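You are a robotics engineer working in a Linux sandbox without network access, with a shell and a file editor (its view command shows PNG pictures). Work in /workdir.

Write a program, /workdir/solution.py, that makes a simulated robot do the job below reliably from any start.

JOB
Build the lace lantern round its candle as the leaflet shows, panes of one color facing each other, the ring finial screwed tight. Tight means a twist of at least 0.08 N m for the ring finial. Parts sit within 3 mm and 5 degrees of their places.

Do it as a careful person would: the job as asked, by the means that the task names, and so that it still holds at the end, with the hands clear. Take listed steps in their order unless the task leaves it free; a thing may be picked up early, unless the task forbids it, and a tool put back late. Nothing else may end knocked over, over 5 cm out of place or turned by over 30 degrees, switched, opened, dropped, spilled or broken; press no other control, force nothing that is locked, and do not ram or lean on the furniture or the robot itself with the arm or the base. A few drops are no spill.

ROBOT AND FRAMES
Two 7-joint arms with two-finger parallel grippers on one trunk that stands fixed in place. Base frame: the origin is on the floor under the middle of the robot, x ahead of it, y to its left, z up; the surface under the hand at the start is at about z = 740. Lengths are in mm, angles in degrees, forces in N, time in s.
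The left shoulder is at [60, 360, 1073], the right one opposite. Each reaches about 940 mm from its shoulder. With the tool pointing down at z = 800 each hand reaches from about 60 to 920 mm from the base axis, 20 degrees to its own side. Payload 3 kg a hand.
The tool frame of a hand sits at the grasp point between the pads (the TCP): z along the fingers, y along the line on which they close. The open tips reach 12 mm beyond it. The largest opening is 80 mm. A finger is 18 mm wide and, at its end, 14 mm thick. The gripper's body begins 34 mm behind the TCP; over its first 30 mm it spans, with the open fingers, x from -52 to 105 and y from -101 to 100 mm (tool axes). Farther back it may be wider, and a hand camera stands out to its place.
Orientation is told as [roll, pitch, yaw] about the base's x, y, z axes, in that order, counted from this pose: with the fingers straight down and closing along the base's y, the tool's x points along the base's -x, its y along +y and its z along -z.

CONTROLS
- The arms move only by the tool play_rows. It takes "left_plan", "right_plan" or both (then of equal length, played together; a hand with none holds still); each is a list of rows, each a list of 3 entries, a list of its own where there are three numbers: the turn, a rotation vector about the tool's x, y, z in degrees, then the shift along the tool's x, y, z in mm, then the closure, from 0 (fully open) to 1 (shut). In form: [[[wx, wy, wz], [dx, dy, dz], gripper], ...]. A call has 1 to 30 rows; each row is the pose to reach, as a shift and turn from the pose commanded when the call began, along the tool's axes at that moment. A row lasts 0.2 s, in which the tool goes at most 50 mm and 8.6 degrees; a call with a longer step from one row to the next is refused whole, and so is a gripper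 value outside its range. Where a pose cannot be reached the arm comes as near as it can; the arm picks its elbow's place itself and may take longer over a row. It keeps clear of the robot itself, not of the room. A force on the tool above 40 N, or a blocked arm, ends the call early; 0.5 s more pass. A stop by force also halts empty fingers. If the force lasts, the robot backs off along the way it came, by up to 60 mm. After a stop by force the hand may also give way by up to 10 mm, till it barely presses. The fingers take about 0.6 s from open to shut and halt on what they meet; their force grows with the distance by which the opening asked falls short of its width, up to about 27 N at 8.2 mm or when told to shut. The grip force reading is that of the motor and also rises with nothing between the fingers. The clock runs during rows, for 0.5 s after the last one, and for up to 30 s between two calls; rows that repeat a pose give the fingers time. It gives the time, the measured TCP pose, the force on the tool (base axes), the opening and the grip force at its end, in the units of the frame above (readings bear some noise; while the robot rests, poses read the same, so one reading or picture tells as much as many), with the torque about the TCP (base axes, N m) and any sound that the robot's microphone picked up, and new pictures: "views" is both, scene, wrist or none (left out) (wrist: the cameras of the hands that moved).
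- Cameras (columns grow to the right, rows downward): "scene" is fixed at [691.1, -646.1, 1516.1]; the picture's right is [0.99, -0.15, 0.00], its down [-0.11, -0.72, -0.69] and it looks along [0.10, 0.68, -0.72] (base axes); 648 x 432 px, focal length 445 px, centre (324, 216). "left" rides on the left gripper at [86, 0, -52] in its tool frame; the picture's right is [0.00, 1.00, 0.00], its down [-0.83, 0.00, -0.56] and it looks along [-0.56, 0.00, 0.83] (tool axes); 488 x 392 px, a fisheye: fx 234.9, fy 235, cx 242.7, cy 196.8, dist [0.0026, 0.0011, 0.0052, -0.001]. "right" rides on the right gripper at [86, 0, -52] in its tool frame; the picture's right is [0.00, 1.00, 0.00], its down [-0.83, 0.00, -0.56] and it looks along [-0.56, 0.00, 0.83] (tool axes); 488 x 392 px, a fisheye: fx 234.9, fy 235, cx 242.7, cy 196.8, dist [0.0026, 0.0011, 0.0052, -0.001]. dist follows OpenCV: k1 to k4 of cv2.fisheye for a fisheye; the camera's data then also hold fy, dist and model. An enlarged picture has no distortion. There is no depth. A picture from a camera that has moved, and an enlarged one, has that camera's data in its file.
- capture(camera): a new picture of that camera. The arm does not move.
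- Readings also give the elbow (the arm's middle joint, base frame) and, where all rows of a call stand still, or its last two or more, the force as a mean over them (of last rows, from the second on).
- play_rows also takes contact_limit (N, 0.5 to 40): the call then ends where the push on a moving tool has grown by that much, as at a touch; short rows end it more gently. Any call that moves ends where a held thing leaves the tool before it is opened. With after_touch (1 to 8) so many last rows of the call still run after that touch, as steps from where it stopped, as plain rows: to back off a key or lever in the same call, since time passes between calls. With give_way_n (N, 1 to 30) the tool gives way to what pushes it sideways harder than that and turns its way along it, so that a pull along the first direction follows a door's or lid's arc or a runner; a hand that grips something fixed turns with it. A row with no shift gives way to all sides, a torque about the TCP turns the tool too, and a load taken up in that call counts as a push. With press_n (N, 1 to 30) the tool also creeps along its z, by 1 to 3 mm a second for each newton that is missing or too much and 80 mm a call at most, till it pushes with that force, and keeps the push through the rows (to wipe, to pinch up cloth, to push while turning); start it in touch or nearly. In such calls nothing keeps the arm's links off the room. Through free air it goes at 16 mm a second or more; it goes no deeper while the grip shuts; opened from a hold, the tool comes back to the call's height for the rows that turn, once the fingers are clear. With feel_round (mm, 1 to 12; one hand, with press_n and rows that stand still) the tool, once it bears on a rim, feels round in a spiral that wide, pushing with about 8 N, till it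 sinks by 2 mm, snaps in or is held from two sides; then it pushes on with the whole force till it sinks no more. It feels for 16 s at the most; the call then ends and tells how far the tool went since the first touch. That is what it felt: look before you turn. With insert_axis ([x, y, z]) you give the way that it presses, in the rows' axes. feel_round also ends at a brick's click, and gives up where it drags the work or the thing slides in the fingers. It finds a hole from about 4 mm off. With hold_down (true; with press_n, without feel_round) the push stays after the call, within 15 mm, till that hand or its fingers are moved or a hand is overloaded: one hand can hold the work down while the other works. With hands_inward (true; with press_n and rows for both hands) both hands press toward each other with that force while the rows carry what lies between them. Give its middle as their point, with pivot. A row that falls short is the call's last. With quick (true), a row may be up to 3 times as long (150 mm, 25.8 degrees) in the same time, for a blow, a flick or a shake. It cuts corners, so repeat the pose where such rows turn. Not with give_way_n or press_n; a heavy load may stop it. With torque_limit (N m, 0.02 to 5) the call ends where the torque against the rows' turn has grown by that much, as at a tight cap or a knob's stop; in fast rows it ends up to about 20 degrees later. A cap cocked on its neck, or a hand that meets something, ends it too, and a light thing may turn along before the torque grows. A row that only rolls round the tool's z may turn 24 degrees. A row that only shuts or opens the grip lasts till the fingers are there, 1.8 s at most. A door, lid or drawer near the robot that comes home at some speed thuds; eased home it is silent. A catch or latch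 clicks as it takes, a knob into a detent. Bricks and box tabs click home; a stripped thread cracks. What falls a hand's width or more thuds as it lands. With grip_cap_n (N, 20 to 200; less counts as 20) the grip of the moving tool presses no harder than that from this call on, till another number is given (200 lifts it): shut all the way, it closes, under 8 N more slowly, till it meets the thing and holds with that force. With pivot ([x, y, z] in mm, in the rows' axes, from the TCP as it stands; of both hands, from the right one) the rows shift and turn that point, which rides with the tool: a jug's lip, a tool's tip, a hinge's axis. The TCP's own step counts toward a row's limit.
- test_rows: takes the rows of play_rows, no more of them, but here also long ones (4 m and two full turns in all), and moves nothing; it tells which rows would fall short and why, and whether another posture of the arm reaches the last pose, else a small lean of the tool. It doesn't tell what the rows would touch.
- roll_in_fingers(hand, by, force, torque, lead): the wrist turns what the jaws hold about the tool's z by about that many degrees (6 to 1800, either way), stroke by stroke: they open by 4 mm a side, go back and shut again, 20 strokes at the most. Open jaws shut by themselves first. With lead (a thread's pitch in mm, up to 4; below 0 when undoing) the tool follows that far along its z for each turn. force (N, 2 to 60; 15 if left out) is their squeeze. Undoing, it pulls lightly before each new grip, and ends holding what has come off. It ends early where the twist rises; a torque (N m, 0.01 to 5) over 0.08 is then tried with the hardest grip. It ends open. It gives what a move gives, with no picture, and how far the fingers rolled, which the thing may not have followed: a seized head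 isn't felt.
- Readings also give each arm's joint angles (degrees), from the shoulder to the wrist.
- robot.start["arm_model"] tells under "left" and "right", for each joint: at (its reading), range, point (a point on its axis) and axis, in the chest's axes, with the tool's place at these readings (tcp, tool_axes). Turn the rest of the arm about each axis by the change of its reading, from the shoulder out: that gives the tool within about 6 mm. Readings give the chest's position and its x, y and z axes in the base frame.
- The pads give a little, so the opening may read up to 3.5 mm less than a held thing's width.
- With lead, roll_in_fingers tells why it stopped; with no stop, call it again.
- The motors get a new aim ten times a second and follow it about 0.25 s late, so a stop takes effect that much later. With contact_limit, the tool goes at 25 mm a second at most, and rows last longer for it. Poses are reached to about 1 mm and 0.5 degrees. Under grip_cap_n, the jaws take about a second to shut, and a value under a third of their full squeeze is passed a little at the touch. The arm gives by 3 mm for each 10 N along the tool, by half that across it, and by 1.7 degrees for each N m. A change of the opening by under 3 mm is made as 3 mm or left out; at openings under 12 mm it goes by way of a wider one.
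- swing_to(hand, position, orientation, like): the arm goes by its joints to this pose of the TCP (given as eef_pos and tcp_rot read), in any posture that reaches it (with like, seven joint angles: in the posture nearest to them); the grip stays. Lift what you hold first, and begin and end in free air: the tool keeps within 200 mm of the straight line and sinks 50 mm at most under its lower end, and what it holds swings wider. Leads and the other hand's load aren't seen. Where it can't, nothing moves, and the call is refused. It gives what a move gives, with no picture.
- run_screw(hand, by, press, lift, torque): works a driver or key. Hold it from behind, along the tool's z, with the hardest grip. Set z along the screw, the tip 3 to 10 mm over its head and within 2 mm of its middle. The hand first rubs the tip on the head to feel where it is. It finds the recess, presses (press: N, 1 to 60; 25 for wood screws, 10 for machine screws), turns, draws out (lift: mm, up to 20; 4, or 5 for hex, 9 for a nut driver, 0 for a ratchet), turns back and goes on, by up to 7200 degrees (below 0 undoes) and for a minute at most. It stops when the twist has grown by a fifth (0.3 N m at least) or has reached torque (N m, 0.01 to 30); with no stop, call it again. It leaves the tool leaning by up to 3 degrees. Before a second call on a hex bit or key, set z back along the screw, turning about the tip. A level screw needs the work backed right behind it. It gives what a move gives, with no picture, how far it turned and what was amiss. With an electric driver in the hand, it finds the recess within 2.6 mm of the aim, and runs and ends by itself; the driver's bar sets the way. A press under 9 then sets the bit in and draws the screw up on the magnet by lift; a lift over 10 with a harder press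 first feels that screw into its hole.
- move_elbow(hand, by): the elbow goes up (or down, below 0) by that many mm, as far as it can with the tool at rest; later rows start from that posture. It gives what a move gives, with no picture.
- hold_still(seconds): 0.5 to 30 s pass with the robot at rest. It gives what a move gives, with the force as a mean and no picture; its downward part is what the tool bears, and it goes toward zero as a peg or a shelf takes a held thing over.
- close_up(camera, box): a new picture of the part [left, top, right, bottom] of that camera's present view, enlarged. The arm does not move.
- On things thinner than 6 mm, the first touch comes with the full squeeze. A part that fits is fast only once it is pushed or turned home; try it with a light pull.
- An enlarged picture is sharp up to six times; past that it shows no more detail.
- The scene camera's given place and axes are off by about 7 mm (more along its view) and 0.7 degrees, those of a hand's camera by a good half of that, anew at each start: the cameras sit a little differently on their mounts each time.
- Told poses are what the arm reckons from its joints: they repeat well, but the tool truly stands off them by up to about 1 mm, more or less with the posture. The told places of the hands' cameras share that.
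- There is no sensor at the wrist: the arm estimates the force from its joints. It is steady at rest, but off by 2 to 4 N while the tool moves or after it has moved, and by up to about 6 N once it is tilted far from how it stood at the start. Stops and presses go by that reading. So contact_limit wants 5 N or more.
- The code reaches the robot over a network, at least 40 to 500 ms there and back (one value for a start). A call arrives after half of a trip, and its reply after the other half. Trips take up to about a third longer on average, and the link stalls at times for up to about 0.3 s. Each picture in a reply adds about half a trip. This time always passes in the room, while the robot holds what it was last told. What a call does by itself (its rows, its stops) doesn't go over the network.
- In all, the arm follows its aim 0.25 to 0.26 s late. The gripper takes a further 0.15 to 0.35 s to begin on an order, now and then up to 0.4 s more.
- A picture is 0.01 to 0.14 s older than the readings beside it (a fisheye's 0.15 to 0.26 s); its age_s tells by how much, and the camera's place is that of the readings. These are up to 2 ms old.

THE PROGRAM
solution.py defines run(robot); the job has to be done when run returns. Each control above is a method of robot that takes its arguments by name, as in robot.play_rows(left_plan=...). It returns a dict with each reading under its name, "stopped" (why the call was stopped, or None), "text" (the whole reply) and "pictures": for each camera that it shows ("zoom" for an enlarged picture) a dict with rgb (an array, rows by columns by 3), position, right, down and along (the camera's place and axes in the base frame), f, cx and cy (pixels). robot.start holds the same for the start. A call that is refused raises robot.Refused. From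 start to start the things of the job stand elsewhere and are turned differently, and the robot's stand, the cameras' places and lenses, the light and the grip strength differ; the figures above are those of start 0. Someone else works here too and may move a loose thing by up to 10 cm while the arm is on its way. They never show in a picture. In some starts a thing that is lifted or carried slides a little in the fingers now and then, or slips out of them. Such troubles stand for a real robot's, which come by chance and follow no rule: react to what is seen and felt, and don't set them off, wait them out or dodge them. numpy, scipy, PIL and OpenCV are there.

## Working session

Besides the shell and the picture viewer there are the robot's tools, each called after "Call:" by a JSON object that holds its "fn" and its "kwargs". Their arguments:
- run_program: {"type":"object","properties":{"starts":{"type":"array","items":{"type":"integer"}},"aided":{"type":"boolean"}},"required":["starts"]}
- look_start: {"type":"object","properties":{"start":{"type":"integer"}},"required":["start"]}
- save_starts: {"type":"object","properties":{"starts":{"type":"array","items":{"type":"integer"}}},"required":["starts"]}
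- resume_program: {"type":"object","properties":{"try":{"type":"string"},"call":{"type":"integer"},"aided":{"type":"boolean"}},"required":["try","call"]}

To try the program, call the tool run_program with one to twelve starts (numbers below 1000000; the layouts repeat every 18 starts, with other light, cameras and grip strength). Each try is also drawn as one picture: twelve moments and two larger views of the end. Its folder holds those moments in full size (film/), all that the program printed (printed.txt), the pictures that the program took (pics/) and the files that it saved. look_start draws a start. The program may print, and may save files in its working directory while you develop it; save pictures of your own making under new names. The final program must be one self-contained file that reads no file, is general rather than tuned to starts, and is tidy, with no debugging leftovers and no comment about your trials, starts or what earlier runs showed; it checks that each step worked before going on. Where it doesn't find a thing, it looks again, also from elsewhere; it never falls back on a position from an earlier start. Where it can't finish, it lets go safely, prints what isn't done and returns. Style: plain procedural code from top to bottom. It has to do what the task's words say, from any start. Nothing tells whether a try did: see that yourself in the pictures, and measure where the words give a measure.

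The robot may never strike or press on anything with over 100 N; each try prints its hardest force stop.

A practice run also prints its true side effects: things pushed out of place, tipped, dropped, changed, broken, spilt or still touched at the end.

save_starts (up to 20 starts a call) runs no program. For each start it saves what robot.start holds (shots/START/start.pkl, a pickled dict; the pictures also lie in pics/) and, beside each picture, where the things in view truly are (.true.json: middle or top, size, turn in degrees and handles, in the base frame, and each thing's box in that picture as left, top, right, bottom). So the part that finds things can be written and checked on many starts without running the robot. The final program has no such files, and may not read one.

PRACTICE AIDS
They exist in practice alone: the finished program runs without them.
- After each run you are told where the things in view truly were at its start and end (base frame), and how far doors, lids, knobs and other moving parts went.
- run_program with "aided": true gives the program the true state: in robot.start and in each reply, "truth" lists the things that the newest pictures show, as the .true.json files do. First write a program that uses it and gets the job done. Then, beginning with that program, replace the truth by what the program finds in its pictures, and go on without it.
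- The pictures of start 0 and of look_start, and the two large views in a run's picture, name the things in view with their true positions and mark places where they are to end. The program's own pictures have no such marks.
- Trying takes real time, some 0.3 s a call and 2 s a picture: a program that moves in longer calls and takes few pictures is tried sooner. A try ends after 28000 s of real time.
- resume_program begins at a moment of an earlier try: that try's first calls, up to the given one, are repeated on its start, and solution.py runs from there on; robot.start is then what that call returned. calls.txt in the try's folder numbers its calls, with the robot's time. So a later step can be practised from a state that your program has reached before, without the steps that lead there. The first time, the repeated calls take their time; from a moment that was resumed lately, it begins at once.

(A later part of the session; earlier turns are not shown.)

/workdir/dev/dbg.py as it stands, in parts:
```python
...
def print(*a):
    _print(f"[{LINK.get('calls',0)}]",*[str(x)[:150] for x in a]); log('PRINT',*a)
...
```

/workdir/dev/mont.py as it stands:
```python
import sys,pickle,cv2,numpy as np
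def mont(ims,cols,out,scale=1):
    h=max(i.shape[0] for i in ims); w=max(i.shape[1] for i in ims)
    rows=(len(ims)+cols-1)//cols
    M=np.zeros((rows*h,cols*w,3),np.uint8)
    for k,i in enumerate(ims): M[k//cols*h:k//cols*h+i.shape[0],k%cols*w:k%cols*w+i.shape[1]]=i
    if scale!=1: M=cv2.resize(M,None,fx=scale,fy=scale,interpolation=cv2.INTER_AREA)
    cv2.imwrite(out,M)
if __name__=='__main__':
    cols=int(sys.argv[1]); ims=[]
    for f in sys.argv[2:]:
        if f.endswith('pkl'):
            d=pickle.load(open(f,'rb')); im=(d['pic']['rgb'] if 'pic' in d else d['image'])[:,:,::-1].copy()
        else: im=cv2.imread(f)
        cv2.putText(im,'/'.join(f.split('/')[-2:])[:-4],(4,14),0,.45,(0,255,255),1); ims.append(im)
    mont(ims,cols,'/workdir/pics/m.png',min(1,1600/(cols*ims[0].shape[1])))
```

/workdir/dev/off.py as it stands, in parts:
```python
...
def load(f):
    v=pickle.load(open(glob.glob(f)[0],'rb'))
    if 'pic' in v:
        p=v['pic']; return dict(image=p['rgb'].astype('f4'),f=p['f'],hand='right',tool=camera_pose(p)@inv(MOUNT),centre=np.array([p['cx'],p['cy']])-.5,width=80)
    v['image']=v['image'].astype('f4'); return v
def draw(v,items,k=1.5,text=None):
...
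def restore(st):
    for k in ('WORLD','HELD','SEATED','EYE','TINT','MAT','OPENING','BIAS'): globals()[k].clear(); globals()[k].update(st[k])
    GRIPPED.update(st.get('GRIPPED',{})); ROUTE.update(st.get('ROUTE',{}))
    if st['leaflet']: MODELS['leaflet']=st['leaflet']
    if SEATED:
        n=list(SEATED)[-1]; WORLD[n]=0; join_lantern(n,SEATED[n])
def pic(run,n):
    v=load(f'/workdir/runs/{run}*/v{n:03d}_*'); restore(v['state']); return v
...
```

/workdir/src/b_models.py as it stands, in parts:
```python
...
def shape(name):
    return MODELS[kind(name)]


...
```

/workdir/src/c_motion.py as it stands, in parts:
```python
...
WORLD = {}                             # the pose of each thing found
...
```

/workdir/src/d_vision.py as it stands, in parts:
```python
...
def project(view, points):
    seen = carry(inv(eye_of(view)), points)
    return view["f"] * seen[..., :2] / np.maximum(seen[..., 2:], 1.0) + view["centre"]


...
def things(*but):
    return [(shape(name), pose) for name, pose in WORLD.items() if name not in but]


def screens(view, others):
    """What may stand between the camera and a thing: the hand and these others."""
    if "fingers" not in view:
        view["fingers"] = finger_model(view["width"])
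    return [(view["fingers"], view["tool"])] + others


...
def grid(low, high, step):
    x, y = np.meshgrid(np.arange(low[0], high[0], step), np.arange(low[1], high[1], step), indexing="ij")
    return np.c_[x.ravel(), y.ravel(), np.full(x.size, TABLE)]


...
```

Call:
{"fn": "resume_program", "kwargs": {"try": "033_start48", "call": 337, "aided": true}}

```text
start 48: the program ran to its end; ended at 644 s after 4 calls; force stops 0; side effects: ln finial is still touched; picture: runs/034_start48/film.png
truly, at the start (base frame, mm): lantern plinth middle [737.0, 57.0, 750.0], turned 55.0 degrees; candle socket middle [847.0, -30.0, 755.0], turned 49.0 degrees; votive candle middle [762.0, 306.0, 764.0], turned 129.0 degrees; grooved post middle [744.0, 397.0, 814.0], turned -76.0 degrees; grooved post middle [693.0, 385.0, 814.0], turned -76.0 degrees; grooved post middle [643.0, 373.0, 814.0], turned -76.0 degrees; grooved post middle [592.0, 360.0, 814.0], turned -76.0 degrees; pink lace pane middle [759.0, -205.0, 799.0], turned -83.0 degrees; teal lace pane middle [707.0, -211.0, 799.0], turned -83.0 degrees; teal lace pane middle [810.0, -198.0, 799.0], turned -83.0 degrees; pink lace pane middle [862.0, -191.0, 799.0], turned -83.0 degrees; crown frame middle [640.0, 243.0, 749.0], turned -55.0 degrees; lantern roof middle [665.0, -81.0, 770.0], turned -42.0 degrees; ring finial middle [613.0, 32.0, 747.0], turned 127.0 degrees; red satin spool middle [525.0, 738.0, 774.0], turned -169.0 degrees; purple satin spool middle [535.0, 685.0, 774.0], turned 11.0 degrees
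truly, at the end (base frame, mm): lantern plinth middle [656.0, 69.0, 750.0], turned 96.0 degrees; grooved post middle [693.0, 115.0, 814.0], turned -174.0 degrees; grooved post middle [609.0, 106.0, 814.0], turned -174.0 degrees; grooved post middle [702.0, 32.0, 814.0], turned -174.0 degrees; grooved post middle [619.0, 23.0, 814.0], turned -174.0 degrees; teal lace pane middle [652.0, 111.0, 814.0], turned 6.0 degrees; teal lace pane middle [660.0, 27.0, 814.0], turned 6.0 degrees; pink lace pane middle [614.0, 64.0, 814.0], turned -84.0 degrees; crown frame middle [656.0, 70.0, 879.0], turned 6.0 degrees; lantern roof middle [656.0, 69.0, 909.0], turned -84.0 degrees; ring finial middle [639.0, 54.0, 1020.0], turned 66.0 degrees; post stand middle [668.0, 379.0, 751.0], turned 14.0 degrees; pane stand middle [787.0, -201.0, 750.0], turned 7.0 degrees; purple satin spool middle [535.0, 685.0, 774.0], turned 11.0 degrees
['taken']
[ 570.31  -29.78 1035.71   52.71   18.73   -0.     23.2 ] [ 655.24   68.85 1002.46   -0.     -0.      0.     76.  ] -54.70885989271461 -4.766718709928085
[[570.0, -30.0, 1036.0, 53.0, 19.0, -0.0, 23.0], [582.0, -16.0, 1036.0, 45.0, 16.0, -0.0, 31.0], [601.0, 5.0, 1036.0, 34.0, 12.0, -0.0, 42.0], [619.0, 27.0, 1036.0, 23.0, 8.0, -0.0, 53.0], [637.0, 48.0, 1036.0, 11.0, 4.0, -0.0, 65.0], [653.0, 67.0, 1036.0, 1.0, 0.0, -0.0, 75.0], [655.0, 69.0, 1002.0, -0.0, -0.0, 0.0, 76.0]]
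['t: 643.7', 'right_eef_pos: [640.1, 50.8, 1034.4]', 'right_tcp_rot: [7.5, -7.5, 65.8]', 'right_contact_force: [-1.6, -1.4, 0.1]', 'right_torque: [0.04, -0.38, -0.04]', 'right_gripper_width: 5.3', 'right_grasp_force: 28.6', 'right_joint angles: [163.6, -65.2, -95.9, 79.4, -56.5, 82.3, -5.4]', 'right_elbow: [362.0, -363.1, 1197.9]', 'right hand out of reach, approached as far as the arm can: row 14 (row 14: joint 1 at its end (1 is at the shoulder); short by 6.0 mm and 3.0 degrees)', "right joints allow a turn about the tool's z of: [120.0, -200.0]"]
the right hand was stopped on its way: it fell short
```

```bash
cd /workdir/runs/033_start42; grep -E "refine finial|RECOVER|PRINT|wide_views l|== park" log.txt | cut -c1-140 | head -60; grep -B1 -E "refine pink 0" log.txt | cut -c1-140 | head -24
```

```text
[8 7s]  photo 5 wide_views l f 290 track [ 0.4  1.   0.1  0.1 -0.1  0.2]
[17 7s]   refine finial share 0.58 sure 0.57 moved [4.  8.2] err [ 1.2 -1.2  4.3] yaw -1.8 tilt 104.1/104
[18 7s]   refine finial share 0.75 sure 0.66 moved [0.8 1.7] err [6.2 0.1 4.2] yaw -0.8 tilt 103.4/104
[44 104s] == park finial
[87 196s] PRINT Setback with the candle: the candle does not sit in its place.
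[87 196s] RECOVER candle
[92 206s]  photo 38 wide_views l f 290 track [ 0.4 -0.1  0.1  0.1 -0.2  0.1]
[98 206s]   refine finial share 0.24 sure 0.04 moved [16.8 11.2] err [-3.  -9.7  4.3] yaw -12.0 tilt 104.1/104
[107 206s]   refine finial share 0.41 sure 0.22 moved [0.9 0.1] err [-292.9  157.9   14.1] yaw 31.3 tilt 0.0/104
[108 206s]   refine finial share 0.33 sure 0.18 moved [0.5 1.4] err [-295.2  172.    14.1] yaw 29.6 tilt 0.0/104
[109 206s]   refine finial share 0.38 sure 0.2 moved [0.3 1.6] err [  44.7 -602.2    3.9] yaw 39.5 tilt 102.8/104
[110 206s]   refine finial share 0.37 sure 0.22 moved [7.5 1.7] err [  93.2 -598.     4.3] yaw 25.6 tilt 103.7/104
[114 223s]  photo 57 wide_views l f 290 track [ 0.   0.3 -0.5  0.  -0.2  0.1]
[116 223s]   refine finial share 0.5 sure 0.1 moved [17.5 11. ] err [ -3.6 -10.2   4.1] yaw -11.7 tilt 103.3/104
[117 223s]   refine finial share 0.43 sure 0.24 moved [5.7 4.1] err [-281.9   95.1   14.2] yaw -37.2 tilt 0.0/104
[118 223s]   refine finial share 0.36 sure 0.21 moved [0.8 0.8] err [-271.4   45.5   14.1] yaw 21.4 tilt 0.0/104
[119 223s]   refine finial share 0.31 sure 0.19 moved [0.9 1.2] err [-274.3   58.5   14.2] yaw 19.1 tilt 0.0/104
[120 223s]   refine finial share 0.42 sure 0.22 moved [1.1 2.9] err [-257.4  -27.6   14.1] yaw -27.8 tilt 0.0/104
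[124 237s]  photo 64 wide_views l f 290 track [-0.7  0.3  0.7 -0.2  0.2  0.1]
[126 237s]   refine finial share 0.51 sure 0.09 moved [16.7  9.7] err [ -3.1 -10.2   4.4] yaw -10.3 tilt 104.6/104
[127 237s]   refine finial share 0.42 sure 0.25 moved [0.5 2.9] err [-276.9   78.8   14.1] yaw 42.6 tilt 0.0/104
[128 237s]   refine finial share 0.35 sure 0.18 moved [4.9 1.6] err [  61.4 -610.2    3.9] yaw 43.8 tilt 102.3/104
[129 237s]   refine finial share 0.39 sure 0.23 moved [1.6 2.5] err [-297.2  182.3   14.1] yaw 39.0 tilt 0.0/104
[130 237s]   refine finial share 0.4 sure 0.24 moved [8.6 3.6] err [-290.1  146.4   14.1] yaw 39.7 tilt 0.0/104
[139 270s] PRINT Setback with the candle: the fingers missed the candle.
[139 270s] RECOVER candle
[144 278s]  photo 73 wide_views l f 290 track [-0.3  1.   0.7 -0.2  0.2 -0. ]
[150 278s]   refine finial share 0.27 sure 0.04 moved [18.1 13.4] err [ -3.7 -10.    4.4] yaw -14.2 tilt 104.1/104
[159 278s]   refine finial share 0.35 sure 0.28 moved [0.3 0.6] err [-271.4   40.3   14.1] yaw 42.5 tilt 0.0/104
[160 278s]   refine finial share 0.39 sure 0.21 moved [4.6 4.4] err [-296.6  176.1   14. ] yaw 32.3 tilt 0.0/104
[161 278s]   refine finial share 0.52 sure 0.16 moved [9.5 1. ] err [-290.5  108.3   14.1] yaw 42.9 tilt 0.0/104
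[162 278s]   refine finial share 0.52 sure 0.25 moved [7.4 3.3] err [ 157.1 -586.4    3.4] yaw 27.6 tilt 101.2/104
[167 300s]  photo 93 wide_views l f 290 track [-0.4  0.6  0.3  0.2 -0.2  0.1]
[169 300s]   refine finial share 0.48 sure 0.1 moved [14.3  3.6] err [-3.2 -9.3  4.6] yaw -3.5 tilt 105.4/104
[170 300s]   refine finial share 0.41 sure 0.24 moved [1.1 1.8] err [-274.3   60.9   14. ] yaw -33.1 tilt 0.0/104
[171 300s]   refine finial share 0.32 sure 0.21 moved [1.1 4.4] err [-277.7   78.3   14.1] yaw 17.9 tilt 0.0/104
[172 300s]   refine finial share 0.45 sure 0.15 moved [1.4 2.9] err [ 287.7 -556.4    4.7] yaw 15.0 tilt 105.6/104
[173 300s]   refine finial share 0.4 sure 0.24 moved [0.7 3.9] err [-262.    -5.    14.2] yaw 17.9 tilt 0.0/104
[177 314s]  photo 100 wide_views l f 290 track [-1.1  0.7 -0.2 -0.2  0.2 -0. ]
[179 314s]   refine finial share 0.35 sure 0.06 moved [17.7 12.2] err [ -3.2 -10.1   4.1] yaw -12.9 tilt 103.1/104
[180 314s]   refine finial share 0.39 sure 0.23 moved [0.8 1.8] err [-297.8  185.    14.1] yaw 43.1 tilt 0.0/104
[181 314s]   refine finial share 0.43 sure 0.25 moved [1.5 1.8] err [-278.    83.8   14.1] yaw 42.1 tilt 0.0/104
[182 314s]   refine finial share 0.44 sure 0.23 moved [3.3 6.9] err [  60.2 -610.3    3.8] yaw -42.5 tilt 102.1/104
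[183 314s]   refine finial share 0.43 sure 0.25 moved [1.3 0.4] err [-285.9  127.2   14. ] yaw 34.9 tilt 0.0/104
[305 532s] == park pink 0
[305 532s] PRINT Setback with the pink 0: no hand gets at the pink 0.
[305 532s] RECOVER pink 0
[310 547s]  photo 141 wide_views l f 290 track [ 0.3  0.3 -0.5 -0.  -0.2 -0.1]
[317 547s]   refine finial share 0.36 sure 0.05 moved [17.9 13.6] err [ -3.1 -10.1   3.2] yaw -14.0 tilt 100.6/104
[319 547s]   refine finial share 0.38 sure 0.21 moved [2.3 2.3] err [-292.8  156.7   14.1] yaw 33.3 tilt 0.0/104
[320 547s]   refine finial share 0.5 sure 0.29 moved [0.2 4.7] err [-283.5  104.    14.1] yaw -43.8 tilt 0.0/104
[321 547s]   refine finial share 0.48 sure 0.17 moved [12.3  5.6] err [-208.2 -320.2   14.1] yaw -42.8 tilt 0.0/104
[322 547s]   refine finial share 0.46 sure 0.14 moved [8.3 3.2] err [ 299.5 -559.1    3.6] yaw -31.1 tilt 101.5/104
[326 562s]  photo 154 wide_views l f 290 track [-0.4  0.4  0.1  0.  -0.2 -0.1]
[328 562s]   refine finial share 0.4 sure 0.08 moved [16.2  7.9] err [ -3.3 -10.    4.3] yaw -8.6 tilt 103.6/104
[329 562s]   refine finial share 0.42 sure 0.26 moved [9.1 2.4] err [-276.9   71.1   14.1] yaw -34.3 tilt 0.0/104
[330 562s]   refine finial share 0.49 sure 0.27 moved [0.8 3. ] err [-281.5   95.6   14.1] yaw 43.2 tilt 0.0/104
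[331 562s]   refine finial share 0.42 sure 0.23 moved [1.3 0.7] err [-296.1  169.4   14.1] yaw -35.5 tilt 0.0/104
[332 562s]   refine finial share 0.45 sure 0.19 moved [0.7 1.4] err [-284.2  121.5    4. ] yaw -44.7 tilt 103.0/104
[336 573s]  photo 161 wide_views l f 290 track [ 0.8 -0.2 -0.3 -0.  -0.2 -0.1]
[103 206s]  photo 49 weigh r f 1458 track [-0.  0.  0. -0. -0.  0.]
[103 206s]   refine pink 0 share 1.0 sure 0.66 moved [7.6 1.1] err [-4.1 -0.4  0.8] yaw 0.1 tilt 1.1/3
--
[155 278s]  photo 84 weigh r f 1467 track [ 0. -0.  0. -0.  0.  0.]
[155 278s]   refine pink 0 share 0.95 sure 0.49 moved [0.7 0.2] err [-3.6 -0.9  0.8] yaw 0.2 tilt 1.0/3
--
[163 278s]  photo 92 weigh r f 1436 track [ 0. -0.  0.  0.  0. -0.]
[163 278s]   refine pink 0 share 0.83 sure 0.6 moved [1.4 1.5] err [ 71.2 -37.9 -56.9] yaw 29.6 tilt 90.8/3
--
[313 547s]  photo 144 weigh r f 1439 track [ 0.1 -0.   0.  -0.   0.   0. ]
[313 547s]   refine pink 0 share 0.85 sure 0.62 moved [1.8 0.8] err [ 69.9 -37.4 -56.9] yaw -1.2 tilt 90.0/3
--
[349 588s]  photo 171 weigh r f 1441 track [-0.  0. -0.  0. -0. -0.]
[349 588s]   refine pink 0 share 0.84 sure 0.65 moved [0.9 0.7] err [ 70.8 -37.6 -57. ] yaw -1.3 tilt 89.9/3
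--
[385 637s]  photo 198 weigh r f 1439 track [ 0. -0.  0. -0.  0.  0.]
[385 637s]   refine pink 0 share 0.84 sure 0.65 moved [0.4 1. ] err [ 71.1 -37.9 -57. ] yaw -0.1 tilt 90.0/3
--
[421 678s]  photo 225 weigh r f 1439 track [ 0. -0.  0.  0.  0.  0.]
[421 678s]   refine pink 0 share 0.74 sure 0.57 moved [1.2 2.7] err [ 72.3 -38.  -57. ] yaw 0.1 tilt 90.0/3
--
[427 678s]  photo 231 weigh r f 1474 track [-0.  0. -0. -0. -0. -0.]
[427 678s]   refine pink 0 share 0.84 sure 0.82 moved [1.9 1.1] err [-3.8 -0.4  0.5] yaw 0.0 tilt 1.1/3
--
```

```bash
cd /workdir/dev; cat > /tmp/a.py <<'E'
from off import *
ims=[]
for n in (5,6,14,15,44):
    v=pic('033_start42',n)
    it=[(shape('finial'),WORLD['finial'],screens(v,things('finial')))] if 'finial' in WORLD else []
    im=draw(v,it,k=1.1)
    ims.append(im); print(im.shape,[t for t in v['truth'] if 'finial' in t['name']])
mont(ims,3,'/tmp/o.png')
E
./py /tmp/a.py
```

```text
(537, 537, 3) [{'name': 'ring finial', 'centre': [794.0, 130.0, 747.0], 'size': [34.0, 20.0, 43.0], 'yaw': -122.0, 'tilt': 104, 'foot_top_z': [732.0, 762.0]}]
(537, 537, 3) [{'name': 'ring finial', 'centre': [794.0, 130.0, 747.0], 'size': [34.0, 20.0, 43.0], 'yaw': -122.0, 'tilt': 104, 'foot_top_z': [732.0, 762.0]}]
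(537, 537, 3) [{'name': 'ring finial', 'centre': [794.0, 130.0, 747.0], 'size': [34.0, 20.0, 43.0], 'yaw': -122.0, 'tilt': 104, 'foot_top_z': [732.0, 762.0]}]
(537, 537, 3) [{'name': 'ring finial', 'centre': [794.0, 130.0, 747.0], 'size': [34.0, 20.0, 43.0], 'yaw': -122.0, 'tilt': 104, 'foot_top_z': [732.0, 762.0]}]
(537, 537, 3) [{'name': 'ring finial', 'centre': [794.0, 130.0, 747.0], 'size': [34.0, 20.0, 43.0], 'yaw': -122.0, 'tilt': 104, 'foot_top_z': [732.0, 762.0]}]
```

View /tmp/o.png

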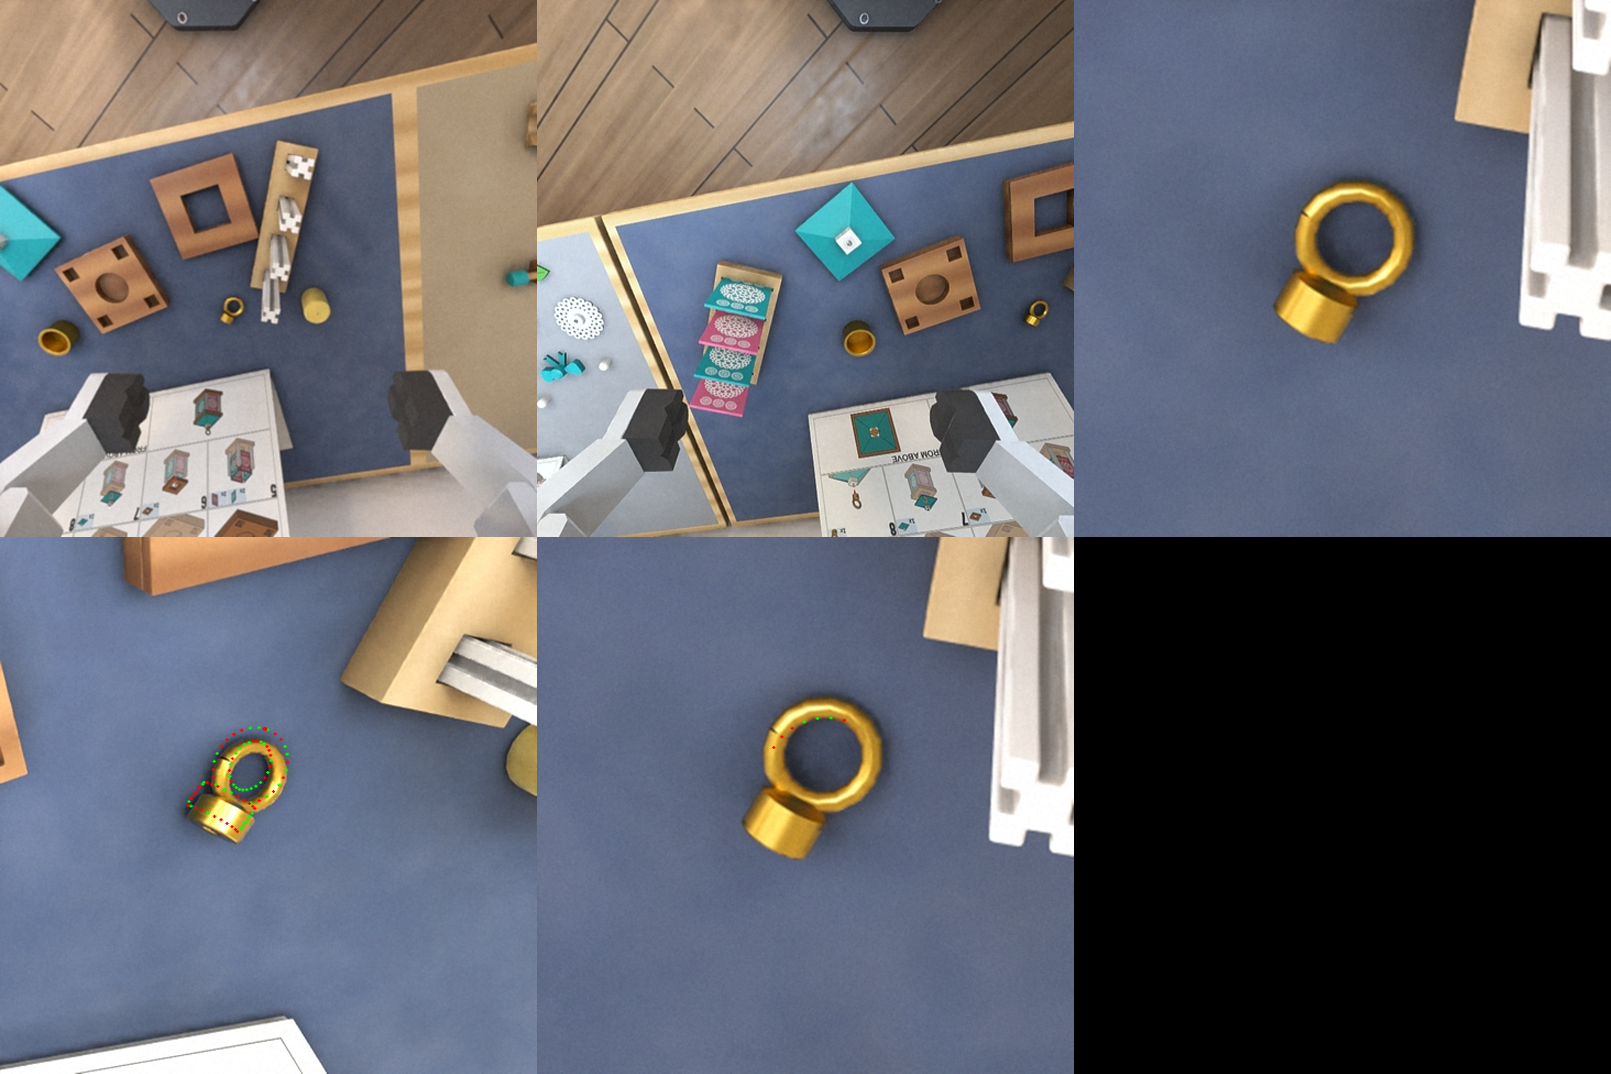

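```bash
cd /workdir/dev; cat > /tmp/a.py <<'E'
from off import *
import os
ims=[]
for d in sorted(glob.glob('/workdir/runs/033*')):
    r=os.path.basename(d)
    st=pickle.load(open(sorted(glob.glob(d+'/s*plinth*'))[0],'rb'))
    c=st['leaflet']['corners']; c=c[:len(c)//3]
    print(r,c[:,:2].min(0),c[:,:2].max(0))
    v=pic(r,5); v2=pic(r,6); restore(st)
    cells=grid((450,-650),(1150,650),2.5)
    out=[]
    for w in (v,v2):
        px=project(w,cells).astype('f4').reshape(280,-1,2)
        out.append(cv2.remap(w['image'],px,None,cv2.INTER_LINEAR))
    im=np.where((cells[:,1]>0).reshape(280,-1,1),out[0],out[1])[:,:,::-1].astype('u1').copy()
    cv2.polylines(im,[((c[:,[1,0]]-[-650,450])/2.5).astype('i4')],True,(0,0,255),1)
    cv2.putText(im,r,(4,14),0,.5,(0,255,255),1)
    ims.append(im)
mont(ims,3,'/tmp/o.png')
E
./py /tmp/a.py
```

```text
033_start37 [ 880. -300.] [1096.  160.]
033_start39 [ 884. -300.] [1096.  148.]
033_start40 [ 936. -240.] [1096.  196.]
033_start42 [ 780. -220.] [1096.  232.]
033_start43 [ 860. -224.] [1096.  232.]
033_start44 [ 880. -136.] [1096.  328.]
033_start45 [ 952. -292.] [1096.  148.]
033_start46 [ 900. -208.] [1096.  240.]
033_start47 [ 920. -296.] [1096.  160.]
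033_start48 [916. -36.] [1096.  420.]
033_start51 [ 924. -200.] [1096.  228.]
033_start53 [ 888. -136.] [1096.  316.]
```

View /tmp/o.png

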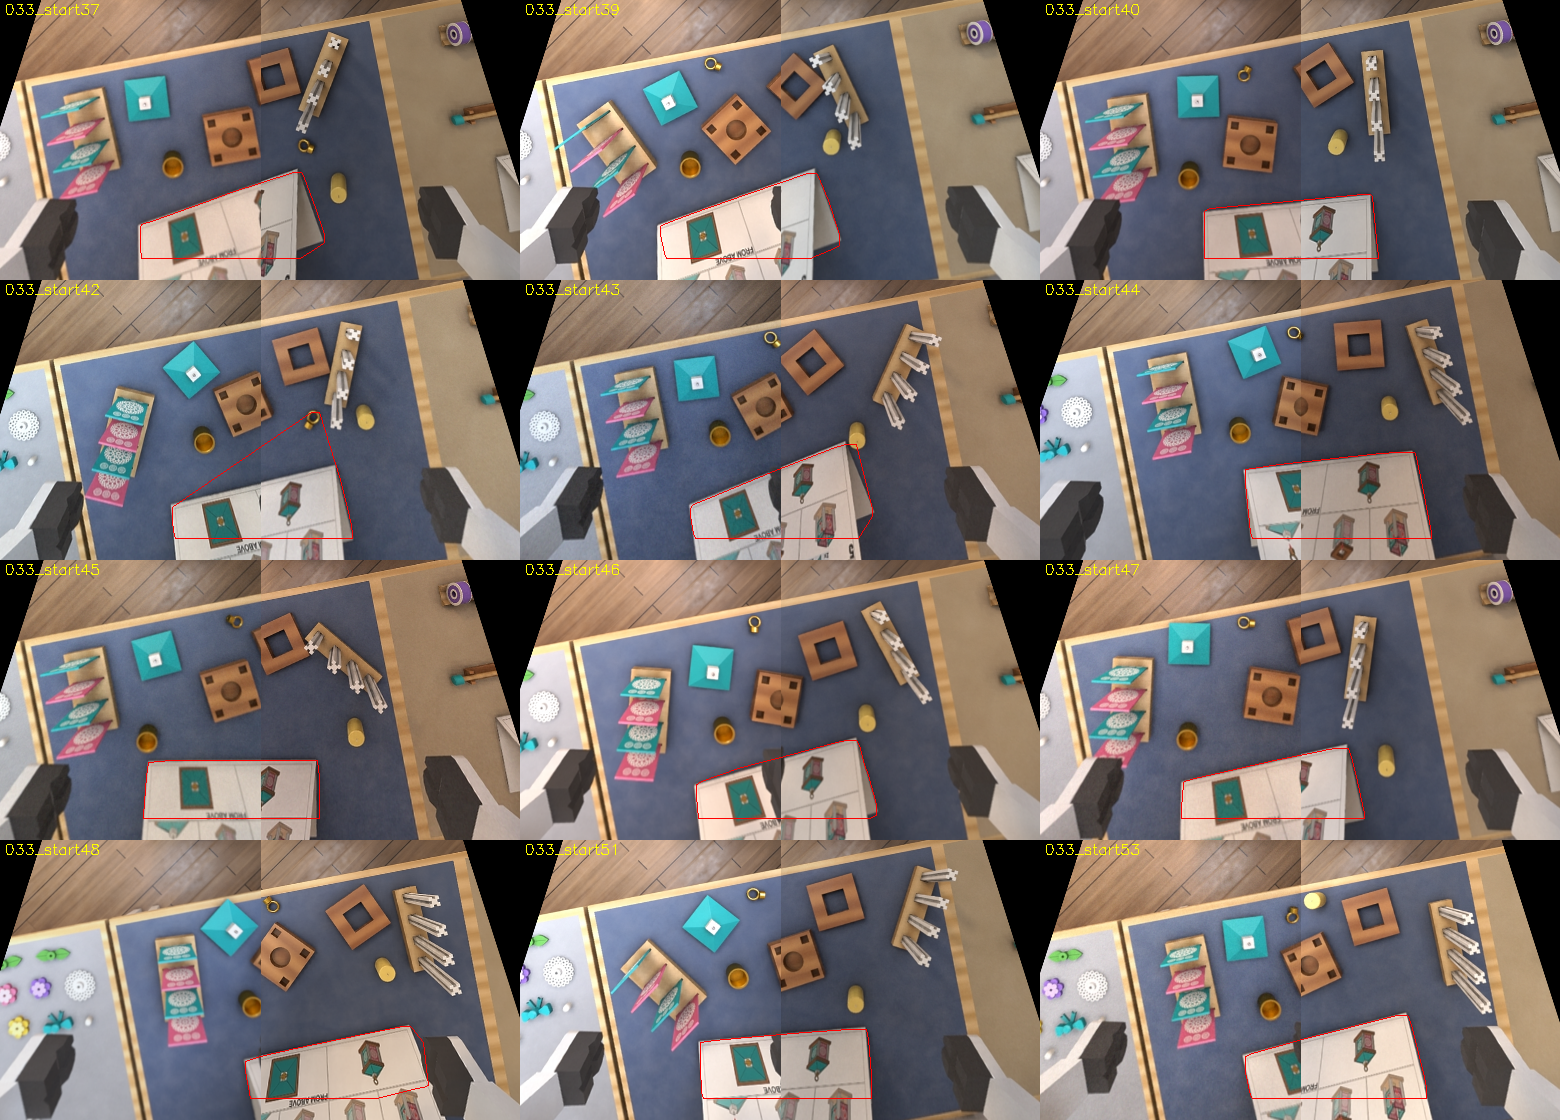

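```bash
cd /workdir/runs; for r in 37 39 46 51; do echo "## $r"; cat 033_start$r/printed.txt | cut -c1-150; grep -B7 "STOP" 033_start$r/log.txt | grep -E "jaws|STOP|took|refine|feel" | cut -c1-170; done; grep -B8 "missed the post" 033_start51/log.txt | cut -c1-150 | head -12
```

```text
## 37
[298] Setback with the finial: the left hand was stopped on its way: stopped in row 3 (left hand): the held thing left the tool; the commanded pose is
[315] Setback with the finial: the left hand was stopped on its way: stopped in row 3 (left hand): the held thing left the tool; the commanded pose is
[332] Setback with the finial: the left hand was stopped on its way: stopped in row 3 (left hand): the held thing left the tool; the commanded pose is
[495] The lantern is built and its finial is tight.
[292 541s]   refine finial share 0.84 sure 0.79 moved [3.3 1.9] err [-1.9  2.3  3.3] yaw -0.8 tilt 101.7/104
[294 543s]   refine finial share 0.87 sure 0.82 moved [0.8 1. ] err [-1.8  1.9  2.7] yaw -1.8 tilt 101.4/104
[296 546s]   feel left 0.7 F [-1.5, 2.0, 0.8]
[297 547s]   jaws left 0 -> 11.5
[298 548s]   STOP play_rows stopped in row 3 (left hand): the held thing left the tool; the commanded pose is now the measured one [] [[-1.9, 1.7, 1.8], [0.5, 0.4, -0.4]]
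[309 567s]   refine finial share 0.81 sure 0.79 moved [2.1 3.9] err [-0.2  2.5  2.1] yaw -1.7 tilt 100.3/104
[311 569s]   refine finial share 0.86 sure 0.81 moved [0.5 2.2] err [-0.4  2.5  2.4] yaw -1.8 tilt 101.4/104
[313 572s]   feel left 0.6 F [-1.8, 1.9, 2.3]
[314 574s]   jaws left 0 -> 12.2
[315 575s]   STOP play_rows stopped in row 3 (left hand): the held thing left the tool; the commanded pose is now the measured one [] [[-0.1, 2.3, 0.7], [-0.5, -1.1, -0.5
[326 593s]   refine finial share 0.76 sure 0.68 moved [1.5 3.3] err [-0.2  2.   2. ] yaw 3.8 tilt 101.0/104
[328 595s]   refine finial share 0.83 sure 0.78 moved [0.6 4.7] err [-0.5  2.3  2.4] yaw 1.5 tilt 102.0/104
[330 598s]   feel left 0.8 F [-3.1, 0.3, 1.9]
[331 600s]   jaws left 0 -> 12.2
[332 601s]   STOP play_rows stopped in row 3 (left hand): the held thing left the tool; the commanded pose is now the measured one [] [[-3.8, 2.2, 1.9], [0.3, -0.3, -0.3]
## 39
[49] Setback with the plinth: the left hand was stopped on its way: stopped in row 5 (left hand): the held thing left the tool; the commanded pose is 
[120] Setback with the finial: the right hand was stopped on its way: stopped in row 3 (right hand): the held thing left the tool; the commanded pose 
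[230] Setback with the post 2: the left hand was stopped on its way: stopped in row 5 (left hand): the held thing left the tool; the commanded pose is
[562] The lantern is built and its finial is tight.
[43 107s]   refine finial share 0.89 sure 0.83 moved [2.3 1.6] err [0.8 3.  3.5] yaw -0.3 tilt 104.6/104
[45 109s]   refine finial share 0.99 sure 0.97 moved [1.2 0.6] err [0.3 2.9 2.4] yaw -0.1 tilt 104.0/104
[47 112s]   feel left 0.8 F [0.5, 0.2, -0.3]
[48 113s]   jaws left 0 -> 18.9
[49 114s]   STOP play_rows stopped in row 5 (left hand): the held thing left the tool; the commanded pose is now the measured one [] [[0.5, 0.0, -2.8], [-0.1, 1.0, -0.5]]
[114 218s]   refine finial share 0.95 sure 0.9 moved [1.  2.8] err [1.2 2.5 3.8] yaw 0.4 tilt 103.1/104
[116 219s]   refine finial share 0.95 sure 0.91 moved [0.7 0.5] err [0.9 2.  3.4] yaw 0.1 tilt 103.3/104
[118 222s]   feel left 0.7 F [-1.4, -1.3, -1.8]
[119 224s]   jaws right 0 -> 11.8
[120 225s]   STOP play_rows stopped in row 3 (right hand): the held thing left the tool; the commanded pose is now the measured one [] [[0.2, -0.5, -1.0], [-0.3, -0.5, -1
[224 362s]   refine post 2 share 1.0 sure 0.99 moved [2.2 1.2] err [ 0.7  0.4 -0.9] yaw -0.3 tilt 1.0/0
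[226 363s]   refine post 2 share 0.98 sure 0.97 moved [0.4 0.5] err [ 1.2  0.3 -0.9] yaw 0.0 tilt 0.7/0
[228 366s]   feel left 0.9 F [0.0, -1.1, -0.9]
[229 368s]   jaws left 0 -> 17.8
[230 369s]   STOP play_rows stopped in row 5 (left hand): the held thing left the tool; the commanded pose is now the measured one [] [[0.6, 0.3, -2.3], [0.9, 0.2, 0.2]]
## 46
[255] Setback with the teal 1: the right hand was stopped on its way: stopped in row 5 (right hand): the held thing left the tool; the commanded pose 
[482] The lantern is built and its finial is tight.
[158 360s]   STOP play_rows stopped in row 8 (left hand): the force on the tool changed by as much as was asked; the commanded pose now lies on the row's line, as far alo
[167 374s]   STOP play_rows stopped in row 9 (left hand): the force on the tool changed by as much as was asked; the commanded pose now lies on the row's line, as far alo
[167 374s]   feel left 4.9 F [-1.1, -1.0, 2.1]
[168 378s]   STOP play_rows stopped in row 3 (left hand): it sank and bears again, or is held from two sides; the commanded pose is now the measured one [] [[0.1, -0.6, 0
[190 420s]   STOP play_rows stopped in row 9 (left hand): the force on the tool changed by as much as was asked; the commanded pose now lies on the row's line, as far alo
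[199 434s]   STOP play_rows stopped in row 8 (left hand): the force on the tool changed by as much as was asked; the commanded pose now lies on the row's line, as far alo
[199 434s]   feel left 6.1 F [-1.6, 0.1, 0.0]
[200 440s]   STOP play_rows stopped in row 3 (left hand): it sank and bears again, or is held from two sides; the commanded pose is now the measured one [] [[-0.5, -0.1, 
[248 550s]   refine teal 1 share 0.9 sure 0.89 moved [3.5 2.6] err [-0.9  0.4 -0.1] yaw 0.2 tilt 2.6/3
[250 553s]   refine teal 1 share 0.9 sure 0.89 moved [0.4 0.2] err [-0.7  0.3 -0. ] yaw 0.3 tilt 2.8/3
[252 558s]   feel left 0.6 F [-1.2, 0.7, 0.4]
[253 560s]   jaws right 0 -> 72.2
[254 562s]   took teal 1 right lean 3 spare 60
[255 564s]   STOP play_rows stopped in row 5 (right hand): the held thing left the tool; the commanded pose is now the measured one [] [[-0.6, 1.3, 0.7], [0.9, 1.2, 0.1]]
## 51
[138] Setback with the post 1: the left hand was stopped on its way: stopped in row 4 (left hand): the held thing left the tool; the commanded pose is
[180] Setback with the post 1: the fingers missed the post 1.
[548] The lantern is built and its finial is tight.
[131 254s]   refine post 1 share 0.98 sure 0.96 moved [1.4 0.4] err [-1.1 -0.3 -0.9] yaw -0.2 tilt 0.4/0
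[133 256s]   refine post 1 share 0.99 sure 0.97 moved [0.7 0.2] err [-1.3 -0.6 -1.2] yaw -0.2 tilt 0.6/0
[135 259s]   feel left 0.2 F [-0.7, -1.7, 1.0]
[136 260s]   jaws left 0 -> 17.9
[137 262s]   took post 1 left lean 1 spare 224
[138 263s]   STOP play_rows stopped in row 4 (left hand): the held thing left the tool; the commanded pose is now the measured one [] [[0.1, -1.8, -0.3], [-0.6, -0.2, 0.4
[236 398s]   STOP play_rows stopped in row 9 (right hand): the force on the tool changed by as much as was asked; the commanded pose now lies on the row's line, as far al
[171 294s] ===== recovered real 842
[174 305s]  photo 80 sight l f 359 track [ 0.1 -0.5 -0.2  0.3  0.1  0. ]
[174 305s]   refine post 1 share 0.58 sure 0.39 moved [10.4  1.2] err [ -7.2 -20.1 -20.7] yaw 21.2 tilt 87.8/92
[176 308s]  photo 81 sight l f 401 track [-0.4  0.   0.1 -0.3 -0.1  0.1]
[176 308s]   refine post 1 share 0.52 sure 0.31 moved [1.5 1.1] err [ -6.8 -20.2 -21. ] yaw 14.7 tilt 86.8/92
[178 311s]   feel left 0.7 F [0.4, -0.2, 0.8]
[179 313s]   jaws left 0 -> 0.0
[180 314s]   jaws left 32 -> 31.9
[180 314s]   TROUBLE in take the fingers missed the post 1
[180 314s] PRINT Setback with the post 1: the fingers missed the post 1.
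```

```bash
cd /workdir/runs; grep -h -A1 -E "jaws (left|right) 0 -> 1[12]\." 0*/log.txt | cut -c1-100; awk '/^\[138 /{f=1} /===== post 2/{f=0} f' 033_start51/log.txt | grep -v " photo " | grep -v -E "refine (lantern|frame|roof|finial|pink|teal|post [023])" | cut -c1-150 | head -70; awk '/^\[332 /{f=1} /handed/{f=0} f' 033_start37/log.txt | grep -v " photo "| cut -c1-150 | tail -28
```

```text
[297 547s]   jaws left 0 -> 11.5
[298 548s]   STOP play_rows stopped in row 3 (left hand): the held thing left the tool; the commande
--
[314 574s]   jaws left 0 -> 12.2
[315 575s]   STOP play_rows stopped in row 3 (left hand): the held thing left the tool; the commande
--
[331 600s]   jaws left 0 -> 12.2
[332 601s]   STOP play_rows stopped in row 3 (left hand): the held thing left the tool; the commande
--
[119 224s]   jaws right 0 -> 11.8
[120 225s]   STOP play_rows stopped in row 3 (right hand): the held thing left the tool; the command
[138 263s]   STOP play_rows stopped in row 4 (left hand): the held thing left the tool; the commanded pose is now the measured one [] [[0.1, -1.8, -0.
[138 263s]   TROUBLE in go the left hand was stopped on its way: stopped in row 4 (left hand): the held thing left the tool; the commanded pose is now
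[138 263s] PRINT Setback with the post 1: the left hand was stopped on its way: stopped in row 4 (left hand): the held thing left the tool; the comman
[138 263s] RECOVER post 1
[138 263s] ===== mishap real 728
[149 270s]   refine post 1 share 0.26 sure 0.05 moved [9.  5.5] err [ 44.7 -23.6  -1.2] yaw 5.3 tilt 1.0/0
[150 270s]   refine post 1 share 0.27 sure 0.06 moved [11.6  6. ] err [ 43.5 -26.2  -1.2] yaw 5.9 tilt 0.6/0
[151 270s]   refine post 1 share 0.27 sure 0.0 moved [11.   6.7] err [ 8.4 91.5 -1.4] yaw -6.4 tilt 0.4/0
[152 270s]   refine post 1 share 0.21 sure 0.0 moved [0.7 2.1] err [-0.6 84.4  7.6] yaw 2.2 tilt 0.6/0
[159 270s]   refine post 1 share 0.69 sure 0.57 moved [1.1 1.1] err [-10.7 -37.8 -20.9] yaw -29.8 tilt 89.4/92
[160 270s]   refine post 1 share 0.67 sure 0.56 moved [15.1  7.8] err [ -8.7 -31.3 -20.9] yaw -18.8 tilt 89.7/92
[161 270s]   refine post 1 share 0.65 sure 0.55 moved [12.6  7.5] err [ -9.  -32.4 -20.9] yaw -16.7 tilt 89.7/92
[162 270s]   refine post 1 share 0.37 sure 0.21 moved [2.3 1.4] err [ -9.5 -11.7  38. ] yaw -11.0 tilt 1.0/92
[170 294s]   refine post 1 share 0.96 sure 0.92 moved [9.4 0.6] err [ -4.8 -30.4 -20.8] yaw 34.0 tilt 88.9/92
[171 294s] ===== recovered real 842
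[174 305s]   refine post 1 share 0.58 sure 0.39 moved [10.4  1.2] err [ -7.2 -20.1 -20.7] yaw 21.2 tilt 87.8/92
[176 308s]   refine post 1 share 0.52 sure 0.31 moved [1.5 1.1] err [ -6.8 -20.2 -21. ] yaw 14.7 tilt 86.8/92
[178 311s]   feel left 0.7 F [0.4, -0.2, 0.8]
[179 313s]   jaws left 0 -> 0.0
[180 314s]   jaws left 32 -> 31.9
[180 314s]   TROUBLE in take the fingers missed the post 1
[180 314s] PRINT Setback with the post 1: the fingers missed the post 1.
[180 314s] RECOVER post 1
[180 314s] ===== mishap real 870
[191 323s]   refine post 1 share 0.33 sure 0.16 moved [3.6 8.8] err [ -2.9 -15.2 -13.9] yaw -21.3 tilt 86.8/102
[192 323s]   refine post 1 share 0.19 sure 0.0 moved [9.5 4.3] err [ 43.  -23.6  -1.2] yaw -4.5 tilt 1.2/0
[193 323s]   refine post 1 share 0.26 sure 0.0 moved [12.2  1.5] err [ 8.6 92.  -1.5] yaw 1.7 tilt 0.3/0
[194 323s]   refine post 1 share 0.21 sure 0.0 moved [0.5 3.7] err [-0.6 83.7  7.6] yaw -3.5 tilt 0.3/0
[201 323s]   refine post 1 share 0.83 sure 0.67 moved [11.7  1.5] err [-13.3 -21.6 -13.9] yaw 33.7 tilt 89.2/102
[201 323s] ===== recovered real 939
[204 344s]   refine post 1 share 0.54 sure 0.39 moved [0.7 0.3] err [-13.6 -21.8 -13.8] yaw 24.6 tilt 89.5/102
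[206 347s]   refine post 1 share 0.64 sure 0.47 moved [0.5 0.3] err [-14.1 -22.1 -13.6] yaw 37.0 tilt 89.2/102
[208 351s]   feel left 1.0 F [0.2, -0.8, 0.1]
[209 352s]   jaws left 0 -> 17.5
[210 354s]   took post 1 left lean 12 spare 91
[210 354s] == hand over left
[214 367s]   seen 0.73 [-9.2 -0.1  4.9 -0.  -4.8  0.8]
[216 369s]   seen 0.65 [ 2.5  0.1  2.5  0.1 -1.7 -0.4]
[218 373s]   feel left 1.0 F [-0.8, 0.1, 0.3]
[219 374s]   jaws right 0 -> 17.9
[220 375s]   jaws left 34 -> 34.6
[222 382s] ===== handed real 1040
[224 386s]   held post 1 0.67 change [ 1.5  0.2 -2.3 -0.2 -0.2 -0.9] err [ -0.5   3.3 -15.9] yaw 1.2 tilt 0.4/176
[224 386s]   lantern 0.86 [671.91 -19.46 739.97] 90.2 err [-0.1 -0.5 -0. ] yaw 0.2 tilt 0.0/0
[224 386s]   seat 1.0 [ 0.1 -0.   0.1 -0.   0.  -0. ] part off [ 1.8 -1.6 41.  -0.3  0.2  1.1]
[227 388s]   held post 1 0.99 change [ -1.7  -0.  -12.7   0.1   3.5   0.3] err [ 0.1  0.3 -2.8] yaw 0.9 tilt 3.5/175
[227 388s]   lantern 0.89 [672.04 -19.17 740.19] 90.2 err [ 0.  -0.2  0.2] yaw 0.2 tilt 0.0/0
[227 388s]   seat 1.0 [ 0.1 -0.   0.1  0.   0.   0.1] part off [ 6.4  0.5 32.1  0.3 -3.4 -0.3]
[230 391s]   held post 1 0.99 change [-1.  -0.  -2.   0.1  1.   0.2] err [ 0.4  1.  -0.1] yaw 0.2 tilt 1.2/179
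[230 391s]   lantern 0.89 [672.27 -18.87 740.44] 90.2 err [0.3 0.1 0.4] yaw 0.2 tilt 0.0/0
[230 391s]   seat 1.0 [ 0.1 -0.   0.1  0.  -0.   0. ] part off [ 1.3 -1.1 21.4 -0.4 -1.2  0. ]
[233 393s]   held post 1 1.0 change [-0.6  0.  -0.9 -0.   0.5  0. ] err [-0.1  1.8  0.6] yaw 0.2 tilt 0.8/180
[233 393s]   lantern 0.93 [672.   -18.87 740.4 ] 90.2 err [0.  0.1 0.4] yaw 0.2 tilt 0.0/0
[233 393s]   seat 1.0 [ 0.  -0.   0.1 -0.   0.  -0. ] part off [ 1.1 -0.1 19.1 -0.1 -0.8  0.1]
[236 398s]   STOP play_rows stopped in row 9 (right hand): the force on the tool changed by as much as was asked; the commanded pose now lies on the r
[236 398s]   feel left 5.9 F [-0.3, 1.3, -0.7]
[239 401s]   held post 1 1.0 change [-0.1 -0.   0.  -0.1  0.   0. ] err [-0.2  1.4  0.7] yaw 0.1 tilt 0.2/179
[239 401s]   lantern 0.88 [672.22 -19.12 740.43] 90.0 err [ 0.2 -0.1  0.4] yaw 0.0 tilt 0.0/0
[239 401s]   seat 1.0 [ 0.1 -0.1  0.2 -0.   0.  -0. ] part off [ 0.1 -0.3 39.1  0.1  0.2  0.1]
[242 403s]   held post 1 0.98 change [ 0.1 -0.1 -0.2  0.   0.  -0. ] err [0.4 0.9 0.7] yaw 0.2 tilt 0.4/180
[242 403s]   lantern 0.94 [672.36 -18.97 740.31] 90.1 err [0.4 0.  0.3] yaw 0.1 tilt 0.0/0
[242 403s]   seat 1.0 [ 0.1 -0.   0.1 -0.   0.  -0. ] part off [ 1.4  0.  19.3 -0.  -0.3  0.2]
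[245 405s]   held post 1 0.99 change [ 0.1  0.1 -0.2  0.  -0.   0.1] err [-0.3  1.2  1. ] yaw 0.7 tilt 0.2/179
[245 405s]   lantern 0.94 [672.14 -19.11 740.28] 90.0 err [ 0.1 -0.1  0.3] yaw -0.0 tilt 0.0/0
[245 405s]   seat 1.0 [ 0.1 -0.   0.1 -0.   0.  -0. ] part off [-0.5 -0.3 19.6  0.1  0.2 -0.2]
[248 410s]   feel left 0.7 F [0.5, 0.0, 1.6]
[249 412s]   feel left 0.8 F [0.1, 0.7, 2.6]
[250 413s]   jaws right 30 -> 29.6
[252 415s]   lantern 0.87 [672.45 -19.11 740.11] 90.0 err [0.4 0.9 0.1] yaw -0.0 tilt 0.0/0
[252 415s]   seated 0.94 [-0.  -0.4 -0.4 -0.1 -0.6 -0.4] err [ 0.2  1.6 -0.3] yaw -0.5 tilt 0.6/180
[332 601s]   TROUBLE in park the left hand was stopped on its way: stopped in row 3 (left hand): the held thing left the tool; the commanded pose is n
[332 601s] PRINT Setback with the finial: the left hand was stopped on its way: stopped in row 3 (left hand): the held thing left the tool; the comman
[332 601s] RECOVER None
[332 601s] ===== mishap real 1413
[339 609s]   refine lantern share 0.86 sure 0.85 moved [0.3 0. ] err [ 0.4 -0.1 -0.6] yaw -0.6 tilt 0.1/0
[340 609s]   refine finial share 0.75 sure 0.72 moved [6.  6.3] err [-1.4  1.   2.4] yaw 1.5 tilt 102.2/104
[340 609s] ===== recovered real 1430
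[340 609s] == park finial
[343 620s]   refine finial share 0.93 sure 0.89 moved [1.5 2.1] err [-0.2  1.9  2.5] yaw 0.7 tilt 102.6/104
[345 622s]   refine finial share 0.9 sure 0.86 moved [0.7 0.9] err [-0.2  2.3  1.9] yaw -0.1 tilt 102.3/104
[347 625s]   feel left 1.0 F [-1.0, 2.1, 2.8]
[348 627s]   jaws left 0 -> 13.1
[349 628s]   took finial left lean 19 spare 55
[351 631s]   held finial 0.98 change [ 0.7  1.2 -0.8 -0.3 -2.1 -0.5] err [1.8 2.7 1.6] yaw 0.4 tilt 102.5/103
[353 635s]   feel left 0.7 F [-1.8, 1.6, 1.2]
[354 636s]   jaws left 25.8 -> 26.2
[356 638s]   refine finial share 0.79 sure 0.76 moved [2.9 3.3] err [-0.1  2.6  4.2] yaw 1.1 tilt 104.0/104
[358 643s]   refine finial share 0.81 sure 0.76 moved [2.1 2.8] err [0.4 2.8 2.7] yaw 0.0 tilt 101.6/104
[360 645s]   refine finial share 0.93 sure 0.9 moved [1.5 2.4] err [0.9 1.7 2.3] yaw -0.4 tilt 103.7/104
[362 648s]   feel left 0.7 F [-1.4, 2.0, 1.7]
[363 650s]   jaws left 0 -> 19.3
[364 651s]   took finial left lean 12 spare 43
[364 651s] == hand over left
[367 659s]   seen 0.92 [-0.7  2.  -1.   0.2 -0.1 -0.3]
[369 661s]   seen 0.97 [ 0.2  0.2 -0.5 -0.4 -0.  -0.4]
[371 664s]   feel left 0.6 F [0.6, -0.6, -1.0]
[372 666s]   jaws right 0 -> 5.3
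[373 667s]   jaws left 35.6 -> 35.2
```

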